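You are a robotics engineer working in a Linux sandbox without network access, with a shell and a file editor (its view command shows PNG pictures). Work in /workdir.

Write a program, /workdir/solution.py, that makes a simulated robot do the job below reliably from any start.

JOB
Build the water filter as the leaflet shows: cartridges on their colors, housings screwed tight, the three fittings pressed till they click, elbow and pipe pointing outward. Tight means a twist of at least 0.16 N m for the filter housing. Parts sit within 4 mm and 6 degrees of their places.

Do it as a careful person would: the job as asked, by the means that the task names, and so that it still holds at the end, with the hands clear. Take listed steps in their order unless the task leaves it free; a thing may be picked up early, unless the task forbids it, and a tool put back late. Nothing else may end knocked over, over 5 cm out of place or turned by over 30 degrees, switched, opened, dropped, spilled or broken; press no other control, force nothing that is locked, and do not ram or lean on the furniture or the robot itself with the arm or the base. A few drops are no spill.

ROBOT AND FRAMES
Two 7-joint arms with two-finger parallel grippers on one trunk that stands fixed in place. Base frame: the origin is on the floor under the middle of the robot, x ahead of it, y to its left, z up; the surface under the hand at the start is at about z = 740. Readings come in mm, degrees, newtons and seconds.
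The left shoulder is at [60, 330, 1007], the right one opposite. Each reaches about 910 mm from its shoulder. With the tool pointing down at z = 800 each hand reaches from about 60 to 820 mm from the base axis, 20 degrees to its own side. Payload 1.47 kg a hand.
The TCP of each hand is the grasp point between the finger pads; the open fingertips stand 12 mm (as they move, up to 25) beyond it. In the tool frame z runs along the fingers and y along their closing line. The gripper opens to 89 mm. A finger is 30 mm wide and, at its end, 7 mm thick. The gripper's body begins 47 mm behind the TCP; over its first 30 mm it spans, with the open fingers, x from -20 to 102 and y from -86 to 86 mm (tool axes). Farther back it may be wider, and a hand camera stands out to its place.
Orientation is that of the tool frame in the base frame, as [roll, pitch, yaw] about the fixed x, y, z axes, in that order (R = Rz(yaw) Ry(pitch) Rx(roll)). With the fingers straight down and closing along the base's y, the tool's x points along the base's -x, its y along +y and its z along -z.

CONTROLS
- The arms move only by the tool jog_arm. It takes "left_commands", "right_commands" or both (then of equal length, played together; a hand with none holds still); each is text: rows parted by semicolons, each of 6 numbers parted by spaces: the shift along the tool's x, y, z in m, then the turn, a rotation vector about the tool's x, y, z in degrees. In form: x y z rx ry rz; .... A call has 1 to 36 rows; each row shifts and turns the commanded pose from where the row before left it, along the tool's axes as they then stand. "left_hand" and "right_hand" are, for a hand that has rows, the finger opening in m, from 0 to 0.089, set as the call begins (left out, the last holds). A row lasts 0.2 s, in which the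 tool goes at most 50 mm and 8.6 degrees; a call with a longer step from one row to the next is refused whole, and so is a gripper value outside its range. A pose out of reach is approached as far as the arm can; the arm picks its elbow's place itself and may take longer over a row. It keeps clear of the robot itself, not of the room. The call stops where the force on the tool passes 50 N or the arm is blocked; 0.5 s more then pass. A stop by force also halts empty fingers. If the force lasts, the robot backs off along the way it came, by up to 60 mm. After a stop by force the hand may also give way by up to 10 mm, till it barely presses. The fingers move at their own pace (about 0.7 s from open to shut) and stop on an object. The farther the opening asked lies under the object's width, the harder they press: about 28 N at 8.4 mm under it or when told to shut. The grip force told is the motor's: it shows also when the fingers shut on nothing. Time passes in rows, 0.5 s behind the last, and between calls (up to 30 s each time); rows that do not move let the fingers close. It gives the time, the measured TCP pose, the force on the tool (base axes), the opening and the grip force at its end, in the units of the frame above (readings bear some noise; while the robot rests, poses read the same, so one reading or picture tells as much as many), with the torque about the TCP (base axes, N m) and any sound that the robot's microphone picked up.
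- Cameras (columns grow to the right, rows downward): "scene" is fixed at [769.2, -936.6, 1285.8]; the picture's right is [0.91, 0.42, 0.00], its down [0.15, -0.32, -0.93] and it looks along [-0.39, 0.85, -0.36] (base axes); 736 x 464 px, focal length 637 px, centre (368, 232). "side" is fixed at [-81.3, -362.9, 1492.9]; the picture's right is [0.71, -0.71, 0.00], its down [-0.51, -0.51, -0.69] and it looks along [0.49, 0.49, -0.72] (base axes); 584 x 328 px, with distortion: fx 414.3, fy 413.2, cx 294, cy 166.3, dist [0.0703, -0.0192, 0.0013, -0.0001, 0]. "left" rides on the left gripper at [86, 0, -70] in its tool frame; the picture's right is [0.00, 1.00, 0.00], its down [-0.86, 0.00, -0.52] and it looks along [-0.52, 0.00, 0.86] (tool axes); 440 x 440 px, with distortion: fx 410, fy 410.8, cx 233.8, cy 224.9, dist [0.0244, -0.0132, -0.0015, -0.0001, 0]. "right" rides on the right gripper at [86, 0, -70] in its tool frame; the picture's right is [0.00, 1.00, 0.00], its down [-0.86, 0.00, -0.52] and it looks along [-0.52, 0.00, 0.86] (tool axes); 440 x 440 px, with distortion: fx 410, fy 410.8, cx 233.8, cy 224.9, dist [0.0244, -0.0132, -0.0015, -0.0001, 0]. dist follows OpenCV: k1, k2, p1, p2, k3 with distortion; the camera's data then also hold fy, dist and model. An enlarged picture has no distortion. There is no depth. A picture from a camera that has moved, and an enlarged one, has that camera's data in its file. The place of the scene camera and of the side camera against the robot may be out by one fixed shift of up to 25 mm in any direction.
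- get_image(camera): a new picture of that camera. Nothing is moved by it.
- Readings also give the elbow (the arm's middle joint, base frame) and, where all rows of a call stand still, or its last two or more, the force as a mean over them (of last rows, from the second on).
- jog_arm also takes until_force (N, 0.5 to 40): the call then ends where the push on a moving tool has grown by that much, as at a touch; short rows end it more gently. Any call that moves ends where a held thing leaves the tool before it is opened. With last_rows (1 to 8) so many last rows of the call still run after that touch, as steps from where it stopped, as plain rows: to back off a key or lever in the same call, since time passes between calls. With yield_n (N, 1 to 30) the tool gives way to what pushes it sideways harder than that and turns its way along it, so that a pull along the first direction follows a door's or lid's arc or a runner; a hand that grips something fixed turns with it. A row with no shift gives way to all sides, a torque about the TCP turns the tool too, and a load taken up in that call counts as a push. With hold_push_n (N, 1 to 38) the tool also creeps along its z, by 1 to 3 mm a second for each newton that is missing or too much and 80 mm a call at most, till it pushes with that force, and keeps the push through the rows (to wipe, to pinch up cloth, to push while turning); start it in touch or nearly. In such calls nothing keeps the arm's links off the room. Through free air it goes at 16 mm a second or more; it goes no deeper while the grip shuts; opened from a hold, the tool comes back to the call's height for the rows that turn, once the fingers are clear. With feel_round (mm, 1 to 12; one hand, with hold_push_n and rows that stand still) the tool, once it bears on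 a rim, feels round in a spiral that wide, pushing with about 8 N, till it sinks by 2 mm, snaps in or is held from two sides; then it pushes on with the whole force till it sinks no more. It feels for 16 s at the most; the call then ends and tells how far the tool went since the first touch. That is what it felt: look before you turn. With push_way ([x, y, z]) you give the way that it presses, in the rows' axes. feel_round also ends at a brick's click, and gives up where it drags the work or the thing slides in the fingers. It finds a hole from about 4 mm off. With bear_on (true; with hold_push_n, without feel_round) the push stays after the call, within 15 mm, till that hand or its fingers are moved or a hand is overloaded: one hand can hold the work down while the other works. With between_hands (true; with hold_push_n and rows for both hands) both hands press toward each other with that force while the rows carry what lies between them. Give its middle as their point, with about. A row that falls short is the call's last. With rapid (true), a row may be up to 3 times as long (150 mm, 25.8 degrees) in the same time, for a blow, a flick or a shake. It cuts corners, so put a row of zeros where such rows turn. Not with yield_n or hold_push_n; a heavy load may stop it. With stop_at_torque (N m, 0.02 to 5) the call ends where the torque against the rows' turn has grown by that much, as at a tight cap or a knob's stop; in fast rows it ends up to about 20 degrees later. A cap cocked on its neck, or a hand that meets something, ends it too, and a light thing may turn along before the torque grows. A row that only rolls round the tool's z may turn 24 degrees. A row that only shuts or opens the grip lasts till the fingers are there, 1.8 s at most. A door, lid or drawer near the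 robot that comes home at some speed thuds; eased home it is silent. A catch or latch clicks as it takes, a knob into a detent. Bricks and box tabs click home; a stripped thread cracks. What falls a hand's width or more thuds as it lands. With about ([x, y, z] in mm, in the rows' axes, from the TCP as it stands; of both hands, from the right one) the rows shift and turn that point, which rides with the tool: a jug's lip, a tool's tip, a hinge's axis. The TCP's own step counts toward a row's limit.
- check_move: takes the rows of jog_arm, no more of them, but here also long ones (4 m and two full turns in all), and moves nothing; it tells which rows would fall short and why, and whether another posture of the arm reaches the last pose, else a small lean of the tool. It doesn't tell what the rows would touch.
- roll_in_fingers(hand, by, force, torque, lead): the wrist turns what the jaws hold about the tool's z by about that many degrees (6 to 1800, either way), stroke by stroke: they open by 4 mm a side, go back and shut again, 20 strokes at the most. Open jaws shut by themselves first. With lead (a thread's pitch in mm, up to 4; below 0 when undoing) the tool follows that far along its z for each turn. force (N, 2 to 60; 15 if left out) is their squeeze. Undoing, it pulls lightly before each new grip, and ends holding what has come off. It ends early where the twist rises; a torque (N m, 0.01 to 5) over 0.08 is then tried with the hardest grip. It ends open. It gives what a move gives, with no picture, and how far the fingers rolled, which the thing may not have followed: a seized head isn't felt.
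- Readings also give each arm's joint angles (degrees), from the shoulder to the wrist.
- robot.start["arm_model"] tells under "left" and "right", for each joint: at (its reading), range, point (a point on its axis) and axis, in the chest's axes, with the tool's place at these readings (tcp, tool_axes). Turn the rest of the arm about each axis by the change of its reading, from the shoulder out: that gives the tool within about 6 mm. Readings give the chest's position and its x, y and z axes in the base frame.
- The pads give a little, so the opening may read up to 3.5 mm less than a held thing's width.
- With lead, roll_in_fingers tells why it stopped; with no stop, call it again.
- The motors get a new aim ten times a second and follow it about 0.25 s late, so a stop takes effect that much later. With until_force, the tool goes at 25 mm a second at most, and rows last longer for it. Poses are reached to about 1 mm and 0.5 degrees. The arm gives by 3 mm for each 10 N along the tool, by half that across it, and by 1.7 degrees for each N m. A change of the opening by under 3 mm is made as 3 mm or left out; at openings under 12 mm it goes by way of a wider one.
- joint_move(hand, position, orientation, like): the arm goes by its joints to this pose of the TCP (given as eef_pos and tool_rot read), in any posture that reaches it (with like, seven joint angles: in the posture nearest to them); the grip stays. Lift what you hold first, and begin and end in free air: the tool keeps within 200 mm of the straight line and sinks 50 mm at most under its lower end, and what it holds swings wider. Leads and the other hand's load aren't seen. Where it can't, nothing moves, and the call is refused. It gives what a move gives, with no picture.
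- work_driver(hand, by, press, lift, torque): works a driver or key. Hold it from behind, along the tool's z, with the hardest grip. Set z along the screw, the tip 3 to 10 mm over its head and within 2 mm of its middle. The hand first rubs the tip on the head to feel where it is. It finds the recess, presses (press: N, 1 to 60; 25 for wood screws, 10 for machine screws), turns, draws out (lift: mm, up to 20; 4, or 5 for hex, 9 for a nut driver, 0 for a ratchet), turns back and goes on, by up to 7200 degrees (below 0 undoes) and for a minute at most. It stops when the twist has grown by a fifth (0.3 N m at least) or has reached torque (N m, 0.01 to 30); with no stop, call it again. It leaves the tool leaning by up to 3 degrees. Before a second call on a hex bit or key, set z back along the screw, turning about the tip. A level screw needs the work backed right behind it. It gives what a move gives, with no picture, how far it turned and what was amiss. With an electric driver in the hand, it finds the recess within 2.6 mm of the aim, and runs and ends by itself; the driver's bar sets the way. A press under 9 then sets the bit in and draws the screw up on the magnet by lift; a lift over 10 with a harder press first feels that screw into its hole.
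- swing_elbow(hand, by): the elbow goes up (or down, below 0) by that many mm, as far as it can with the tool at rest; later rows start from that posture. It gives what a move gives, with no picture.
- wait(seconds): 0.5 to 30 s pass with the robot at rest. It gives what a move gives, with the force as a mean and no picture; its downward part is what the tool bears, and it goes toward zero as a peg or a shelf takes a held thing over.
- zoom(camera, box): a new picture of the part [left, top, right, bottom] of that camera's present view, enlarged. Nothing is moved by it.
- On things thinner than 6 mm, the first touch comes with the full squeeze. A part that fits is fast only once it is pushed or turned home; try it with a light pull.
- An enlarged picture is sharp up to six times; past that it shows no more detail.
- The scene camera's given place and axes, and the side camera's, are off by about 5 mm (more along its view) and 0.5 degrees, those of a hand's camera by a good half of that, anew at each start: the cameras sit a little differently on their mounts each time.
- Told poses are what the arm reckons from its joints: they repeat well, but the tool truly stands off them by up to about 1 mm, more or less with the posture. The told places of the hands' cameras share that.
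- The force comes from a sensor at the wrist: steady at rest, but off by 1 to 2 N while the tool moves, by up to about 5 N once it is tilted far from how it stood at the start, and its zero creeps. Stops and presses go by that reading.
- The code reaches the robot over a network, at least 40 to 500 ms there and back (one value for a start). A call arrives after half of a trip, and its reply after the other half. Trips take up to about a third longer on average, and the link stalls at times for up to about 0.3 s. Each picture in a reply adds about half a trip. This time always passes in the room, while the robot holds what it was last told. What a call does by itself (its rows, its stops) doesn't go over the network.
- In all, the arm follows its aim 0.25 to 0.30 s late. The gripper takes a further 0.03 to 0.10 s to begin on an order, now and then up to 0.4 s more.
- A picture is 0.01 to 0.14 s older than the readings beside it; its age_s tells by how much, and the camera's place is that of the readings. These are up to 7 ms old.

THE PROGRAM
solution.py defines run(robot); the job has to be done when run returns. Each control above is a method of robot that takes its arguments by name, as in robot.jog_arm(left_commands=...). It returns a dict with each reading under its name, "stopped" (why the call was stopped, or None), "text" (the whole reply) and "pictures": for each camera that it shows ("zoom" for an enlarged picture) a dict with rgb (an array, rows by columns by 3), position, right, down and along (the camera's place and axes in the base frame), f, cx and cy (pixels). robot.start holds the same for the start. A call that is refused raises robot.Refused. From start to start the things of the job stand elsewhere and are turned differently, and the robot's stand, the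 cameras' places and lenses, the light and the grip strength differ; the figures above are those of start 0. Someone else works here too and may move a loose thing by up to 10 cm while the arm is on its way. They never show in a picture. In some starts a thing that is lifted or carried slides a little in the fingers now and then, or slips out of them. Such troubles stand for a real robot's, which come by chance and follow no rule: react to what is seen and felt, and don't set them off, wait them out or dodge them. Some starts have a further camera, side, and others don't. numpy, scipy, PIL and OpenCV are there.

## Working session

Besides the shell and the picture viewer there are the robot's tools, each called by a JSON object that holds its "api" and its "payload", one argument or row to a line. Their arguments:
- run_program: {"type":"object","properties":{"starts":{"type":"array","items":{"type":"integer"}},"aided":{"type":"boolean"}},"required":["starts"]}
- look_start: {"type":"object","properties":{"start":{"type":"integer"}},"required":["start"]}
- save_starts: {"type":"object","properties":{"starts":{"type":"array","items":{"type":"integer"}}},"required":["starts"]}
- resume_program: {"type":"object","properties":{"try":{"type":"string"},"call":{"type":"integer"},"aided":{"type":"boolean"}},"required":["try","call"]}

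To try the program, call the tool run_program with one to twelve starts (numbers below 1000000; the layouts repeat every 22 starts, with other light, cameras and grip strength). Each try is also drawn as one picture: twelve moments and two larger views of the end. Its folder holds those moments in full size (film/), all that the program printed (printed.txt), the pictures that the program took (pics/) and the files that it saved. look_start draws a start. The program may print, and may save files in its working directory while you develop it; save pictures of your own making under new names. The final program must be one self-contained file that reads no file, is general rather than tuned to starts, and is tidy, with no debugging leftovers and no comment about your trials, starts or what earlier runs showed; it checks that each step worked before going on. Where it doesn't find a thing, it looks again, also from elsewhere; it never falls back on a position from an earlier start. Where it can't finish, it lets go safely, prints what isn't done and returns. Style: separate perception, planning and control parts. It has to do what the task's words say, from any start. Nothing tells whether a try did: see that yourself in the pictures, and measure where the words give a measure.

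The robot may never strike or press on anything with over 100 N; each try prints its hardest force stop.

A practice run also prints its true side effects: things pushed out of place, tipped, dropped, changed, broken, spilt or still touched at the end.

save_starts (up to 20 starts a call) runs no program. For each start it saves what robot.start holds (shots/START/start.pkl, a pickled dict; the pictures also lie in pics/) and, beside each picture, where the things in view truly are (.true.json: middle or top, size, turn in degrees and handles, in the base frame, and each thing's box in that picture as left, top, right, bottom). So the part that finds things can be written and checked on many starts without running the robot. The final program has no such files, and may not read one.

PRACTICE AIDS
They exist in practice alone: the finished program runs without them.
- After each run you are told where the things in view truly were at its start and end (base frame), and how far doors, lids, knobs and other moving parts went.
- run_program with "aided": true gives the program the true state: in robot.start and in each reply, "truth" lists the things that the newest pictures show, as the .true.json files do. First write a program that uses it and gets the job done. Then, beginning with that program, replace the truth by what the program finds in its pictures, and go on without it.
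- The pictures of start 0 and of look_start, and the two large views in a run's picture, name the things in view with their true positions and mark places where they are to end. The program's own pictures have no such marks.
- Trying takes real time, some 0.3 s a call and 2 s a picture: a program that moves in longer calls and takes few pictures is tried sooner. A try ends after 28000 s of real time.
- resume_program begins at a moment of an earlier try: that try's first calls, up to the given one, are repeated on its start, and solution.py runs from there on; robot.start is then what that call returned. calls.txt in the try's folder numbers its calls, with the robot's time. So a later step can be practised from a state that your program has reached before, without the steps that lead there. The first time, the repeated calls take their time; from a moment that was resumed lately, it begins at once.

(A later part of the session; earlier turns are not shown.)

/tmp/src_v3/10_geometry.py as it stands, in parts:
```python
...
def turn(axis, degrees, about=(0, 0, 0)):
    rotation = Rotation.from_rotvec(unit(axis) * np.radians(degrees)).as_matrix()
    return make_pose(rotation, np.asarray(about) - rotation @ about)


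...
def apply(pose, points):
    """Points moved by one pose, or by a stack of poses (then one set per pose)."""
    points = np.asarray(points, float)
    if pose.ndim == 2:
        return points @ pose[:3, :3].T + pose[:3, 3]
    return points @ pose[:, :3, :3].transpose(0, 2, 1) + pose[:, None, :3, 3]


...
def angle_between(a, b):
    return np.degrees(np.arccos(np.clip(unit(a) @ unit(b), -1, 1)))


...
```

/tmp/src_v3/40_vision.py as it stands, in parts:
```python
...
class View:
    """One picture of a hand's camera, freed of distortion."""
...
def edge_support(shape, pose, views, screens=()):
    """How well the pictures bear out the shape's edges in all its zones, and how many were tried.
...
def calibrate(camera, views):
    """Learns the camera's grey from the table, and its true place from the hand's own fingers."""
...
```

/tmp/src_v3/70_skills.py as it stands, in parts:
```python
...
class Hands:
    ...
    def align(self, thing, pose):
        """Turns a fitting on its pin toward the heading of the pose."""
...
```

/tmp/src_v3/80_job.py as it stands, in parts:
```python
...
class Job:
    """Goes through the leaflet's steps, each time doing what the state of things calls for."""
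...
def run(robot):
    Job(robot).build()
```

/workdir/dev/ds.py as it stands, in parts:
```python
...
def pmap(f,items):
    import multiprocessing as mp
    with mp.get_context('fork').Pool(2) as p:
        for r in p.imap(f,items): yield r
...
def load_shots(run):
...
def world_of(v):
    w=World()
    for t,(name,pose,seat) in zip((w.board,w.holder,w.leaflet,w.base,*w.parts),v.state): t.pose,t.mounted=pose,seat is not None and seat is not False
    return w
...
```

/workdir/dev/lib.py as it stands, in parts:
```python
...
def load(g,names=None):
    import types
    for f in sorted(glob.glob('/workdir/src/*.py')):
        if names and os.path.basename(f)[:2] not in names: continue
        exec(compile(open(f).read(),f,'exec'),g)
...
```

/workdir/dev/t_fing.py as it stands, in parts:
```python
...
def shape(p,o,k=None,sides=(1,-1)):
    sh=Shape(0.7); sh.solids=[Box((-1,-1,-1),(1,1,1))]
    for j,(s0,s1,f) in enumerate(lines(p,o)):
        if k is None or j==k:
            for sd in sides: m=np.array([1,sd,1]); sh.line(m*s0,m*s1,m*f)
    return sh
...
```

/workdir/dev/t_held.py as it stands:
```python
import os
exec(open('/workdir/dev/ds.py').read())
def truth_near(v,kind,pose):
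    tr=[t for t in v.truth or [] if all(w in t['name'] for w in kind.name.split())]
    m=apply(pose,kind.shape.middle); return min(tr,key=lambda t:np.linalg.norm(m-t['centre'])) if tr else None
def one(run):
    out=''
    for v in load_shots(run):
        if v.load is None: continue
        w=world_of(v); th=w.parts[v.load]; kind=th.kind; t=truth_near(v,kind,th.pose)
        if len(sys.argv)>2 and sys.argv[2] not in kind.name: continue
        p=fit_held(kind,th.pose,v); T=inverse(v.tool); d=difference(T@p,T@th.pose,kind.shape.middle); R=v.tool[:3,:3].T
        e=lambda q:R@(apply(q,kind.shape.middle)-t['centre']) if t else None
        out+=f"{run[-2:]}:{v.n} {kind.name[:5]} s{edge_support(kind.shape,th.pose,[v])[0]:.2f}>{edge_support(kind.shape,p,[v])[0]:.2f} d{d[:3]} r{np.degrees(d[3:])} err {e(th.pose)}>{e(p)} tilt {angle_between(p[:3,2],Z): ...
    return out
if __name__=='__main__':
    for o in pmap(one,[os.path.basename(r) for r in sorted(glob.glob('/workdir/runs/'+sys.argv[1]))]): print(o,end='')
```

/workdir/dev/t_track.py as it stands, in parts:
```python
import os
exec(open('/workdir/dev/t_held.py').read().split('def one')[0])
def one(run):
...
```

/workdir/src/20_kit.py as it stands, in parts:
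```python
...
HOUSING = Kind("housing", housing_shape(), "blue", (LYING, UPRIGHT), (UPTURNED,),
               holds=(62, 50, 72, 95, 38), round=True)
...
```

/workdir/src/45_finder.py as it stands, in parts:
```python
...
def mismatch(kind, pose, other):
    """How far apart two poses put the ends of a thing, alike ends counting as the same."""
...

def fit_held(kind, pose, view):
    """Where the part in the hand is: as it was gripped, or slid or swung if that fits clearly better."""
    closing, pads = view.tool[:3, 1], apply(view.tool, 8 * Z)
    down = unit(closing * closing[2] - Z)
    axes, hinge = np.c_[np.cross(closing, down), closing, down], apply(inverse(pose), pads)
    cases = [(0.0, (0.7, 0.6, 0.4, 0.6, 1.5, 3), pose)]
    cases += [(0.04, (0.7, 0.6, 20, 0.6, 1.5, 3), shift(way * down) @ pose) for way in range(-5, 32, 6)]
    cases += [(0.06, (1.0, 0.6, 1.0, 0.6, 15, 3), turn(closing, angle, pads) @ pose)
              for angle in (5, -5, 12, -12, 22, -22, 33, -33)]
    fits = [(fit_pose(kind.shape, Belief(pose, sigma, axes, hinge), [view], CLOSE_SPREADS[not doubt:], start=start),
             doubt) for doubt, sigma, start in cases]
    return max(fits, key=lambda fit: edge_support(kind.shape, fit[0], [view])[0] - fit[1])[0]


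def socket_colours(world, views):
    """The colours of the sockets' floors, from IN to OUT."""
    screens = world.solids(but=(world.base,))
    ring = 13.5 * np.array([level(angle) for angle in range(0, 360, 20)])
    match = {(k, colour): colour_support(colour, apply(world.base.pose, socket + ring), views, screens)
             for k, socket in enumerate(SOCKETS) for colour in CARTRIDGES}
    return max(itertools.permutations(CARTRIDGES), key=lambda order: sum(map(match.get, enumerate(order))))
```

View /workdir/view/a.png

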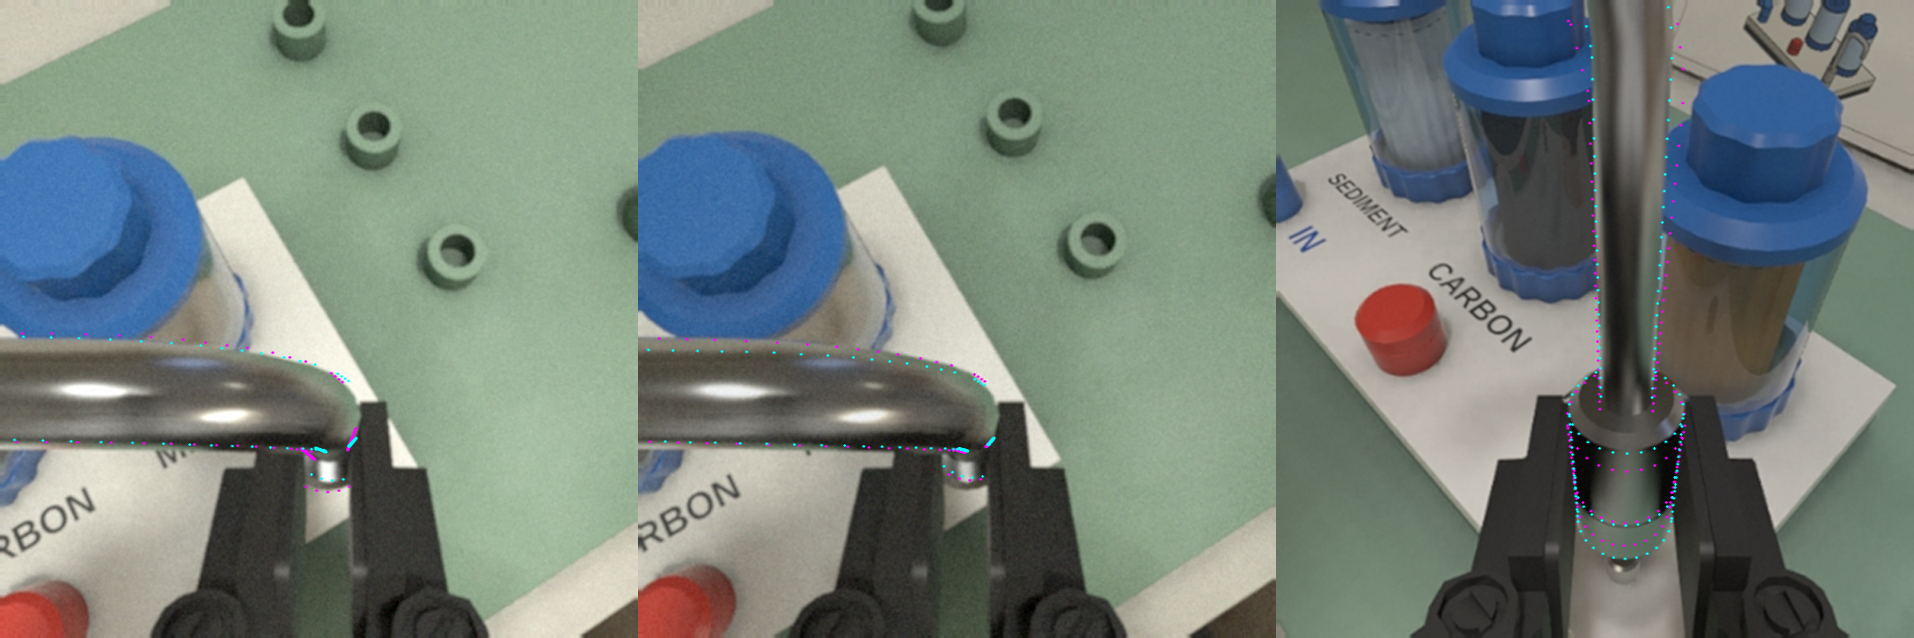

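```bash
cd /workdir && cat > dev/t_gain.py <<'E'
import os
exec(open('/workdir/dev/t_held.py').read().split('def one')[0])
src=open('/workdir/src/45_finder.py').read(); src=src[src.index('def fit_held'):src.index('def socket_colours')]
exec(src[:src.rindex('    return max(')].replace('def fit_held','def all_fits')+'    return fits\n')
def one(run):
    out=[]
    for v in load_shots(run):
        if v.load is None: continue
        w=world_of(v); th=w.parts[v.load]; kind=th.kind; t=truth_near(v,kind,th.pose)
        if not t or t['tilt']>170 and kind is HOUSING: continue
        F=all_fits(kind,th.pose,v); S=[edge_support(kind.shape,f[0],[v])[0] for f in F]; k=1+int(np.argmax(S[1:]))
        e=lambda p:apply(p,kind.shape.middle)-t['centre']
        if S[k]-S[0]>0.02 or np.linalg.norm(e(F[0][0]))>3:
            out.append(f"{run[1:3]}_{run.split('start')[1]}:{v.n} {kind.name[:5]} along{angle_between(th.middle-v.eye,-Z):.0f} firm {S[0]:.2f} gain {S[k]-S[0]:.2f} {'slide' if k<8 else 'swing'} m{mismatch(kind,F[0][0],F[k][0]):.0f} prior{e(th.pose)} firm{e(F[0][0])} alt{e(F[k][0])}")
    return out
for o in pmap(one,[os.path.basename(r) for r in sorted(glob.glob('/workdir/runs/'+sys.argv[1]))]):
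    for l in o: print(' '.join(l.split()).replace('[ ','['))
E
python3 dev/t_gain.py '01[56]_*'
```

```text
15_3:93 riser along41 firm 0.69 gain 0.08 swing m5 prior[-3.4 -0.5 -0.7] firm[-2.9 -0.3 -0.7] alt[-0.7 -0.4 -1. ]
15_3:100 riser along41 firm 0.70 gain 0.07 swing m5 prior[-3.7 -0.2 -0.2] firm[-3.3 -0.2 -0.3] alt[-0.9 -0.1 -0.8]
15_4:45 riser along40 firm 0.69 gain 0.09 swing m4 prior[-3. -0.8 0.2] firm[-2.5 -0.6 0.1] alt[-0.8 -0.4 -0.3]
15_4:52 riser along40 firm 0.70 gain 0.08 swing m5 prior[-2.9 -0.1 -0.3] firm[-2.6 -0. -0.4] alt[-0.6 0.3 -0.7]
15_4:60 riser along41 firm 0.74 gain 0.05 slide m2 prior[-2.3 -0.1 0.3] firm[-1.8 0.1 0.1] alt[-2.4 -0.2 -1.5]
15_4:240 housi along12 firm 0.70 gain 0.06 slide m1 prior[0.5 -0.5 -0.3] firm[0.4 -0.6 -0.1] alt[0.5 -0.1 1.1]
15_4:494 pipe along36 firm 0.54 gain 0.16 swing m4 prior[1.7 -2.9 -2.2] firm[0.8 -2.5 -2.4] alt[1.5 -1.1 -2.3]
15_5:46 riser along40 firm 0.64 gain 0.07 swing m5 prior[-2. 3. -0.] firm[-2. 2.7 -0.1] alt[-0.8 0.7 -0.5]
15_5:53 riser along40 firm 0.63 gain 0.05 swing m6 prior[-2.9 2.4 0.2] firm[-2.9 2.3 0.1] alt[-1.5 0. -0.4]
15_5:83 riser along41 firm 0.63 gain 0.09 swing m7 prior[-0.7 3.8 -0.2] firm[-0.6 3.4 -0.4] alt[-0.3 0.3 -1. ]
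15_5:124 white along41 firm 0.71 gain 0.02 slide m1 prior[-0.1 0.5 0.2] firm[-0.2 0.2 0.1] alt[-0.4 0.4 -0.4]
15_5:241 housi along12 firm 0.65 gain 0.12 slide m2 prior[-0.1 0.4 -0.2] firm[0.4 0.1 0.1] alt[0.5 0.5 2. ]
15_6:86 riser along39 firm 0.67 gain 0.07 swing m5 prior[-2.7 -0.5 0.4] firm[-2.2 -0.6 0.3] alt[-0.2 -0.1 0.2]
15_6:93 riser along40 firm 0.69 gain 0.05 swing m5 prior[-3.4 -0. 0.2] firm[-3.1 0. 0.1] alt[-1.2 0.4 -0.2]
15_6:117 white along41 firm 0.31 gain 0.41 slide m23 prior[0.4 -0.4 23.4] firm[0.7 -1.1 23.4] alt[0.7 -0.8 0.7]
15_6:124 white along39 firm 0.39 gain 0.34 slide m11 prior[0.3 -1.2 11.5] firm[0.8 -2.2 11.5] alt[0.2 -0.8 1. ]
15_6:186 housi along3 firm 0.77 gain 0.02 swing m1 prior[-0.6 -0.6 0.4] firm[-0.1 -1. 0.5] alt[0.3 -1. 0.8]
15_6:267 housi along40 firm 0.51 gain 0.23 slide m6 prior[-0.7 -0.4 6.5] firm[-1. -0.8 6.4] alt[-0.8 -0.6 0.5]
15_6:337 housi along38 firm 0.64 gain 0.09 slide m1 prior[-0.7 1. -1.1] firm[-0.7 0.7 -0.8] alt[-1. 1.1 0.2]
15_6:500 pipe along91 firm 0.76 gain 0.02 swing m1 prior[-1.7 2.1 -1.2] firm[-1.7 2.9 -1. ] alt[-1.6 2.8 -0.7]
16_66:227 housi along3 firm 0.78 gain 0.04 slide m1 prior[0.1 -0.4 0.5] firm[0.4 -0.3 0.7] alt[0.3 -0.4 2.1]
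16_66:281 housi along3 firm 0.58 gain 0.03 swing m1 prior[0.7 -0.4 1.2] firm[0.6 0.3 1.3] alt[0.5 -0.1 1.7]
16_66:385 elbow along10 firm 0.81 gain 0.06 swing m2 prior[0. -0.2 -0.8] firm[0.1 -0.6 -0.3] alt[0.1 -1.2 0.3]
16_66:472 pipe along41 firm 0.56 gain 0.20 swing m16 prior[-1.5 -2.4 -0.4] firm[-0.7 -1.7 -0.8] alt[3.9 3. -2.4]
16_67:182 housi along12 firm 0.71 gain 0.02 slide m1 prior[-0.3 -0.4 0.4] firm[0. -0.7 0.6] alt[-0.4 -0.7 1.4]
16_67:238 housi along33 firm 0.66 gain 0.06 slide m1 prior[-0.7 -0.4 -0.3] firm[-1. -0.3 -0.1] alt[-1.2 -0.2 0.9]
16_67:310 housi along12 firm 0.64 gain 0.12 slide m2 prior[0.1 0.8 -1.4] firm[0. 0.6 -1.1] alt[-0.1 0.8 0.6]
16_68:134 black along45 firm 0.69 gain 0.02 swing m3 prior[0. 0.2 -0.2] firm[-0.2 -0.5 0. ] alt[-0.2 0.5 -0.8]
16_68:222 housi along5 firm 0.76 gain 0.06 slide m1 prior[0.3 -0. -0.5] firm[0.4 -0.1 -0.3] alt[0.5 0.1 0.8]
16_68:522 pipe along110 firm 0.77 gain 0.02 swing m4 prior[1.5 -3.1 -1.1] firm[1.6 -3.1 -0.9] alt[1.7 -4.5 -0.7]
16_73:93 riser along41 firm 0.66 gain 0.02 slide m8 prior[-0. 0.2 0.2] firm[-0.5 0.2 0.2] alt[-0.8 -1.4 -7. ]
16_73:136 black along44 firm 0.76 gain 0.02 slide m1 prior[-0.8 -0.3 -1.6] firm[-0.7 -0.6 -1.4] alt[-0.2 -0.2 -0.4]
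16_73:157 orang along45 firm 0.62 gain 0.21 slide m36 prior[0.3 -0.5 37.6] firm[0.6 -0.3 37.7] alt[0.6 -0.4 1.6]
16_73:179 housi along11 firm 0.76 gain 0.01 slide m0 prior[0.1 1.6 3.1] firm[0.2 1.5 3.1] alt[0.3 1.5 2.9]
16_73:446 elbow along45 firm 0.80 gain 0.02 slide m1 prior[1.1 1.1 -0.4] firm[1.3 1.1 -0.1] alt[0.8 0.7 0.6]
16_73:547 pipe along14 firm 0.71 gain 0.05 slide m3 prior[-0.6 -1.2 -0.2] firm[0.1 -2.6 0. ] alt[0.7 -3.3 -3.1]
16_73:554 pipe along13 firm 0.69 gain 0.08 slide m8 prior[0.4 -2.9 -3.9] firm[0.7 -3.7 -3.8] alt[0.4 -3.3 -11.4]
16_74:204 housi along27 firm 0.41 gain 0.00 swing m0 prior[4.7 7.9 0.6] firm[4.9 8.2 0.6] alt[4.9 8.3 0.5]
16_74:257 housi along12 firm 0.78 gain 0.03 slide m1 prior[-0. 0.1 0.5] firm[-0.6 0.1 0.6] alt[-0.2 0.5 1.5]
16_74:373 housi along33 firm 0.62 gain 0.02 swing m3 prior[2. -1.6 0.5] firm[1.8 -1.8 0.6] alt[0.7 -2.8 1. ]
16_75:125 riser along39 firm 0.73 gain 0.02 swing m1 prior[0.6 -0.6 0.3] firm[-0. -0.2 0.5] alt[0. -0.2 0.9]
16_75:398 knob along57 firm 0.72 gain 0.01 swing m1 prior[3.3 0.1 -1.3] firm[2.8 -0.1 -1.3] alt[2.4 -0.2 -1.2]
```

```bash
cd /workdir && cat > /tmp/e.py <<'E'
import sys; sys.path.insert(0,'/workdir/dev'); from ed import *
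sub('45','cases += [(0.04, (0.7','cases += [(0.12, (0.7')
sub('45','cases += [(0.06, (1.0','cases += [(0.05, (1.0')
E
python3 /tmp/e.py; cat dev/lib.py; cat > dev/resume.py <<'E'
def restore(robot,run,n):
    "the job as it stood at the picture nearest to call n of that run"
    job=STATE['job']=Job(robot); S=_pickle.load(open(f'/workdir/runs/{run}/shots.pkl','rb')); d=min(S,key=lambda d:abs(d['n']-n)); w=job.world
    for t,(name,pose,m) in zip((w.board,w.holder,w.leaflet,w.base,*w.parts),d['world']): t.pose,t.mounted=pose,m
    for arm in job.rig.arms:
        e=[e for e in S if e['hand']==arm.hand][-1]; arm.camera.correction,arm.camera.grey=e['correction'],e['grey']
        if e['correction'][:3,3].any()==0:
            vs=[View(dict(rgb=cv2.imdecode(e['rgb'],1),f=e['focal'],cx=e['centre'][0]+.5,cy=e['centre'][1]+.5),arm.camera,e['tool'],e['opening']) for e in S if e['hand']==arm.hand and e['n']<27]
            calibrate(arm.camera,vs)
    return job
E
cat > dev/x_twist.py <<'E'
def run(robot):
    job=restore(robot,'016_start67',522)
    for k in (7,11):
        th=job.world.parts[k]; th.fast=True; home=th.pose
        for a in (15,0):
            try: job.hands.align(th,turn(Z,a,home[:3,3])@home)
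            except Setback as e: print(e)
    print(' '.join(STATE['sum']))
E
python3 dev/lib.py dev/debug.py dev/resume.py dev/x_twist.py
```

```text
import glob,os,sys
def source(names=None):
    fs=sorted(glob.glob('/workdir/src/*.py'))
    if names: fs=[f for f in fs if os.path.basename(f)[:2] in names]
    return ''.join(open(f).read() for f in fs)
def load(g,names=None):
    import types
    for f in sorted(glob.glob('/workdir/src/*.py')):
        if names and os.path.basename(f)[:2] not in names: continue
        exec(compile(open(f).read(),f,'exec'),g)
if __name__=='__main__':
    s=source()
    for e in sys.argv[1:]: s+='\n'+open(e).read()
    open('/workdir/solution.py','w').write(s.rstrip('\n')+'\n'); compile(s,'solution.py','exec'); print(len(s.splitlines()),'lines')
2591 lines
```

{"api": "resume_program", "payload": {
  "try": "016_start67",
  "call": 522,
  "aided": true
}}

```text
refused: call: 1 to 520 in that try
```

{"api": "resume_program", "payload": {
  "try": "016_start67",
  "call": 520,
  "aided": true
}}

```text
start 67: the program ran to its end; ended at 1040 s after 50 calls; force stops 0; side effects: none; picture: runs/017_start67/film.png
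truly, at the start (base frame, mm): water filter base middle [376.0, 70.0, 774.0], turned 62.0 degrees; riser tube middle [536.0, -140.0, 786.0], turned -91.0 degrees; white sediment cartridge middle [590.0, 376.0, 792.0], turned -160.0 degrees; riser tube middle [467.0, -138.0, 786.0], turned -91.0 degrees; black carbon cartridge middle [548.0, 174.0, 792.0], turned 95.0 degrees; riser tube middle [397.0, -137.0, 786.0], turned -91.0 degrees; orange mineral cartridge middle [584.0, 435.0, 792.0], turned -178.0 degrees; filter housing middle [392.0, 323.0, 780.0], turned 74.0 degrees; filter housing middle [375.0, 459.0, 780.0], turned 163.0 degrees; filter housing middle [549.0, -291.0, 780.0], turned -170.0 degrees; inlet elbow middle [561.0, 260.0, 762.0], turned -150.0 degrees; red flow knob middle [536.0, -60.0, 764.0], turned 83.0 degrees; outlet pipe middle [484.0, -208.0, 761.0], turned 121.0 degrees; green kit board middle [431.0, 67.0, 757.0], turned -91.0 degrees
truly, at the end (base frame, mm): water filter base middle [376.0, 71.0, 774.0], turned 61.0 degrees; riser tube middle [395.0, 161.0, 802.0], turned -153.0 degrees; white sediment cartridge middle [311.0, 7.0, 824.0], turned 83.0 degrees; riser tube middle [353.0, 83.0, 802.0], turned -138.0 degrees; black carbon cartridge middle [353.0, 84.0, 824.0], turned 82.0 degrees; riser tube middle [311.0, 7.0, 802.0], turned -137.0 degrees; orange mineral cartridge middle [394.0, 161.0, 824.0], turned 124.0 degrees; filter housing middle [310.0, 7.0, 839.0], turned 98.0 degrees; filter housing middle [353.0, 84.0, 839.0], turned -16.0 degrees; filter housing middle [395.0, 161.0, 839.0], turned -36.0 degrees; inlet elbow middle [356.0, -62.0, 801.0], turned 62.0 degrees; red flow knob middle [417.0, 49.0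, 796.0], turned 118.0 degrees; outlet pipe middle [484.0, 172.0, 851.0], turned 62.0 degrees; green kit board middle [431.0, 67.0, 757.0], turned -91.0 degrees; water filter leaflet middle [775.0, 45.0, 873.0], turned -84.0 degrees
ALI ALI ALI ALI
```

```bash
cd /workdir && grep -E "stop_at_torque|mounted|APPROACH|SETBACK" runs/017_start67/log.txt | cut -c1-220
```

```text
[0|975] APPROACH left tilt15 w47 h33 play7.0 c1.1 at[359.5 -64.3 817.8] z[-0.23, 0.13, -0.96] q[ 50  26   0 106   6  62  18]
[4|980]   mounted elbow 0.71 [356.1 -61.9 801.3] d[-0.5  0.8 -0.1] r[0.2 0.2 0.9] head-117.7 true[356.0, -62.0, 801.0] tilt0 yaw62.0
[9|989]    . jog_ {'stop_at_torque': 0.4} [359.8 -64.  817.1] F [1.1 0.3 0.4] M [0.08, 0.01, 0.34] o 46.8 {'stopped': 'stopped in row 2 (left hand): the torque grew by the amount asked; the commanded pose is now the meas
[13|993]   mounted elbow 0.71 [356.  -62.  801.2] d[-0.4  0.  -0.2] r[-0.   0.1 -1.9] head-117.9 true[356.0, -62.0, 801.0] tilt0 yaw62.0
[13|993] APPROACH left tilt15 w47 h33 play7.0 c0.5 at[359.  -63.7 817.5] z[-0.24, 0.13, -0.96] q[ 50  26   0 106   6  63  19]
[16|995]   mounted elbow 0.71 [356.  -61.8 800.9] d[-0.   0.2 -0.3] r[0.  0.  0.1] head-117.8 true[356.0, -62.0, 801.0] tilt0 yaw62.0
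[21|1004]    . jog_ {'stop_at_torque': 0.4} [359.  -63.7 817.5] F [0.5 3.2 2.6] M [-0.04, 0.16, 0.25] o 46.8 {}
[25|1008]   mounted elbow 0.71 [356.  -62.  800.7] d[-0.  -0.1 -0.2] r[ 0.1 -0.1 -0.3] head-118.3 true[356.0, -62.0, 801.0] tilt0 yaw62.0
[25|1008] APPROACH left tilt0 w10 h119 play7.0 c0.0 at[471.6 148.4 904.1] z[0.01, 0.01, -1.0] q[ 24   0   0 127  -1  52 -93]
[29|1014]   mounted pipe 0.48 [483.5 170.9 850.6] d[0.2 0.6 0.1] r[ 0.2  0.2 -1.1] head60.8 true[484.0, 172.0, 851.0] tilt0 yaw61.0
[34|1022]    . jog_ {'stop_at_torque': 0.4} [472.3 148.6 904.1] F [ 0.9 -0.1 -0.5] M [-0.05, 0.14, 0.0] o 10.0 {}
[38|1026]   mounted pipe 0.53 [477.6 173.7 850.6] d[0.1 0.4 0. ] r[-0.1  0.1  0.3] head77.0 true[478.0, 174.0, 851.0] tilt0 yaw77.0
[38|1026] APPROACH left tilt0 w10 h119 play7.0 c0.0 at[472.3 149.4 904.2] z[0.0, 0.01, -1.0] q[ 24   1   0 127  -1  53 -79]
[41|1028]   mounted pipe 0.53 [477.6 173.9 850.6] d[-0.   0.2 -0. ] r[-0.2  0.   0.1] head77.1 true[478.0, 174.0, 851.0] tilt0 yaw77.0
[46|1036]    . jog_ {'stop_at_torque': 0.4} [472.2 149.7 903.5] F [ 1.   0.1 -0.2] M [-0.04, 0.15, -0.01] o 10.0 {}
[50|1040]   mounted pipe 0.50 [483.4 171.6 850.6] d[-0.1 -0.1 -0. ] r[-0.2 -0.  -0.5] head61.3 true[484.0, 172.0, 851.0] tilt0 yaw62.0
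```

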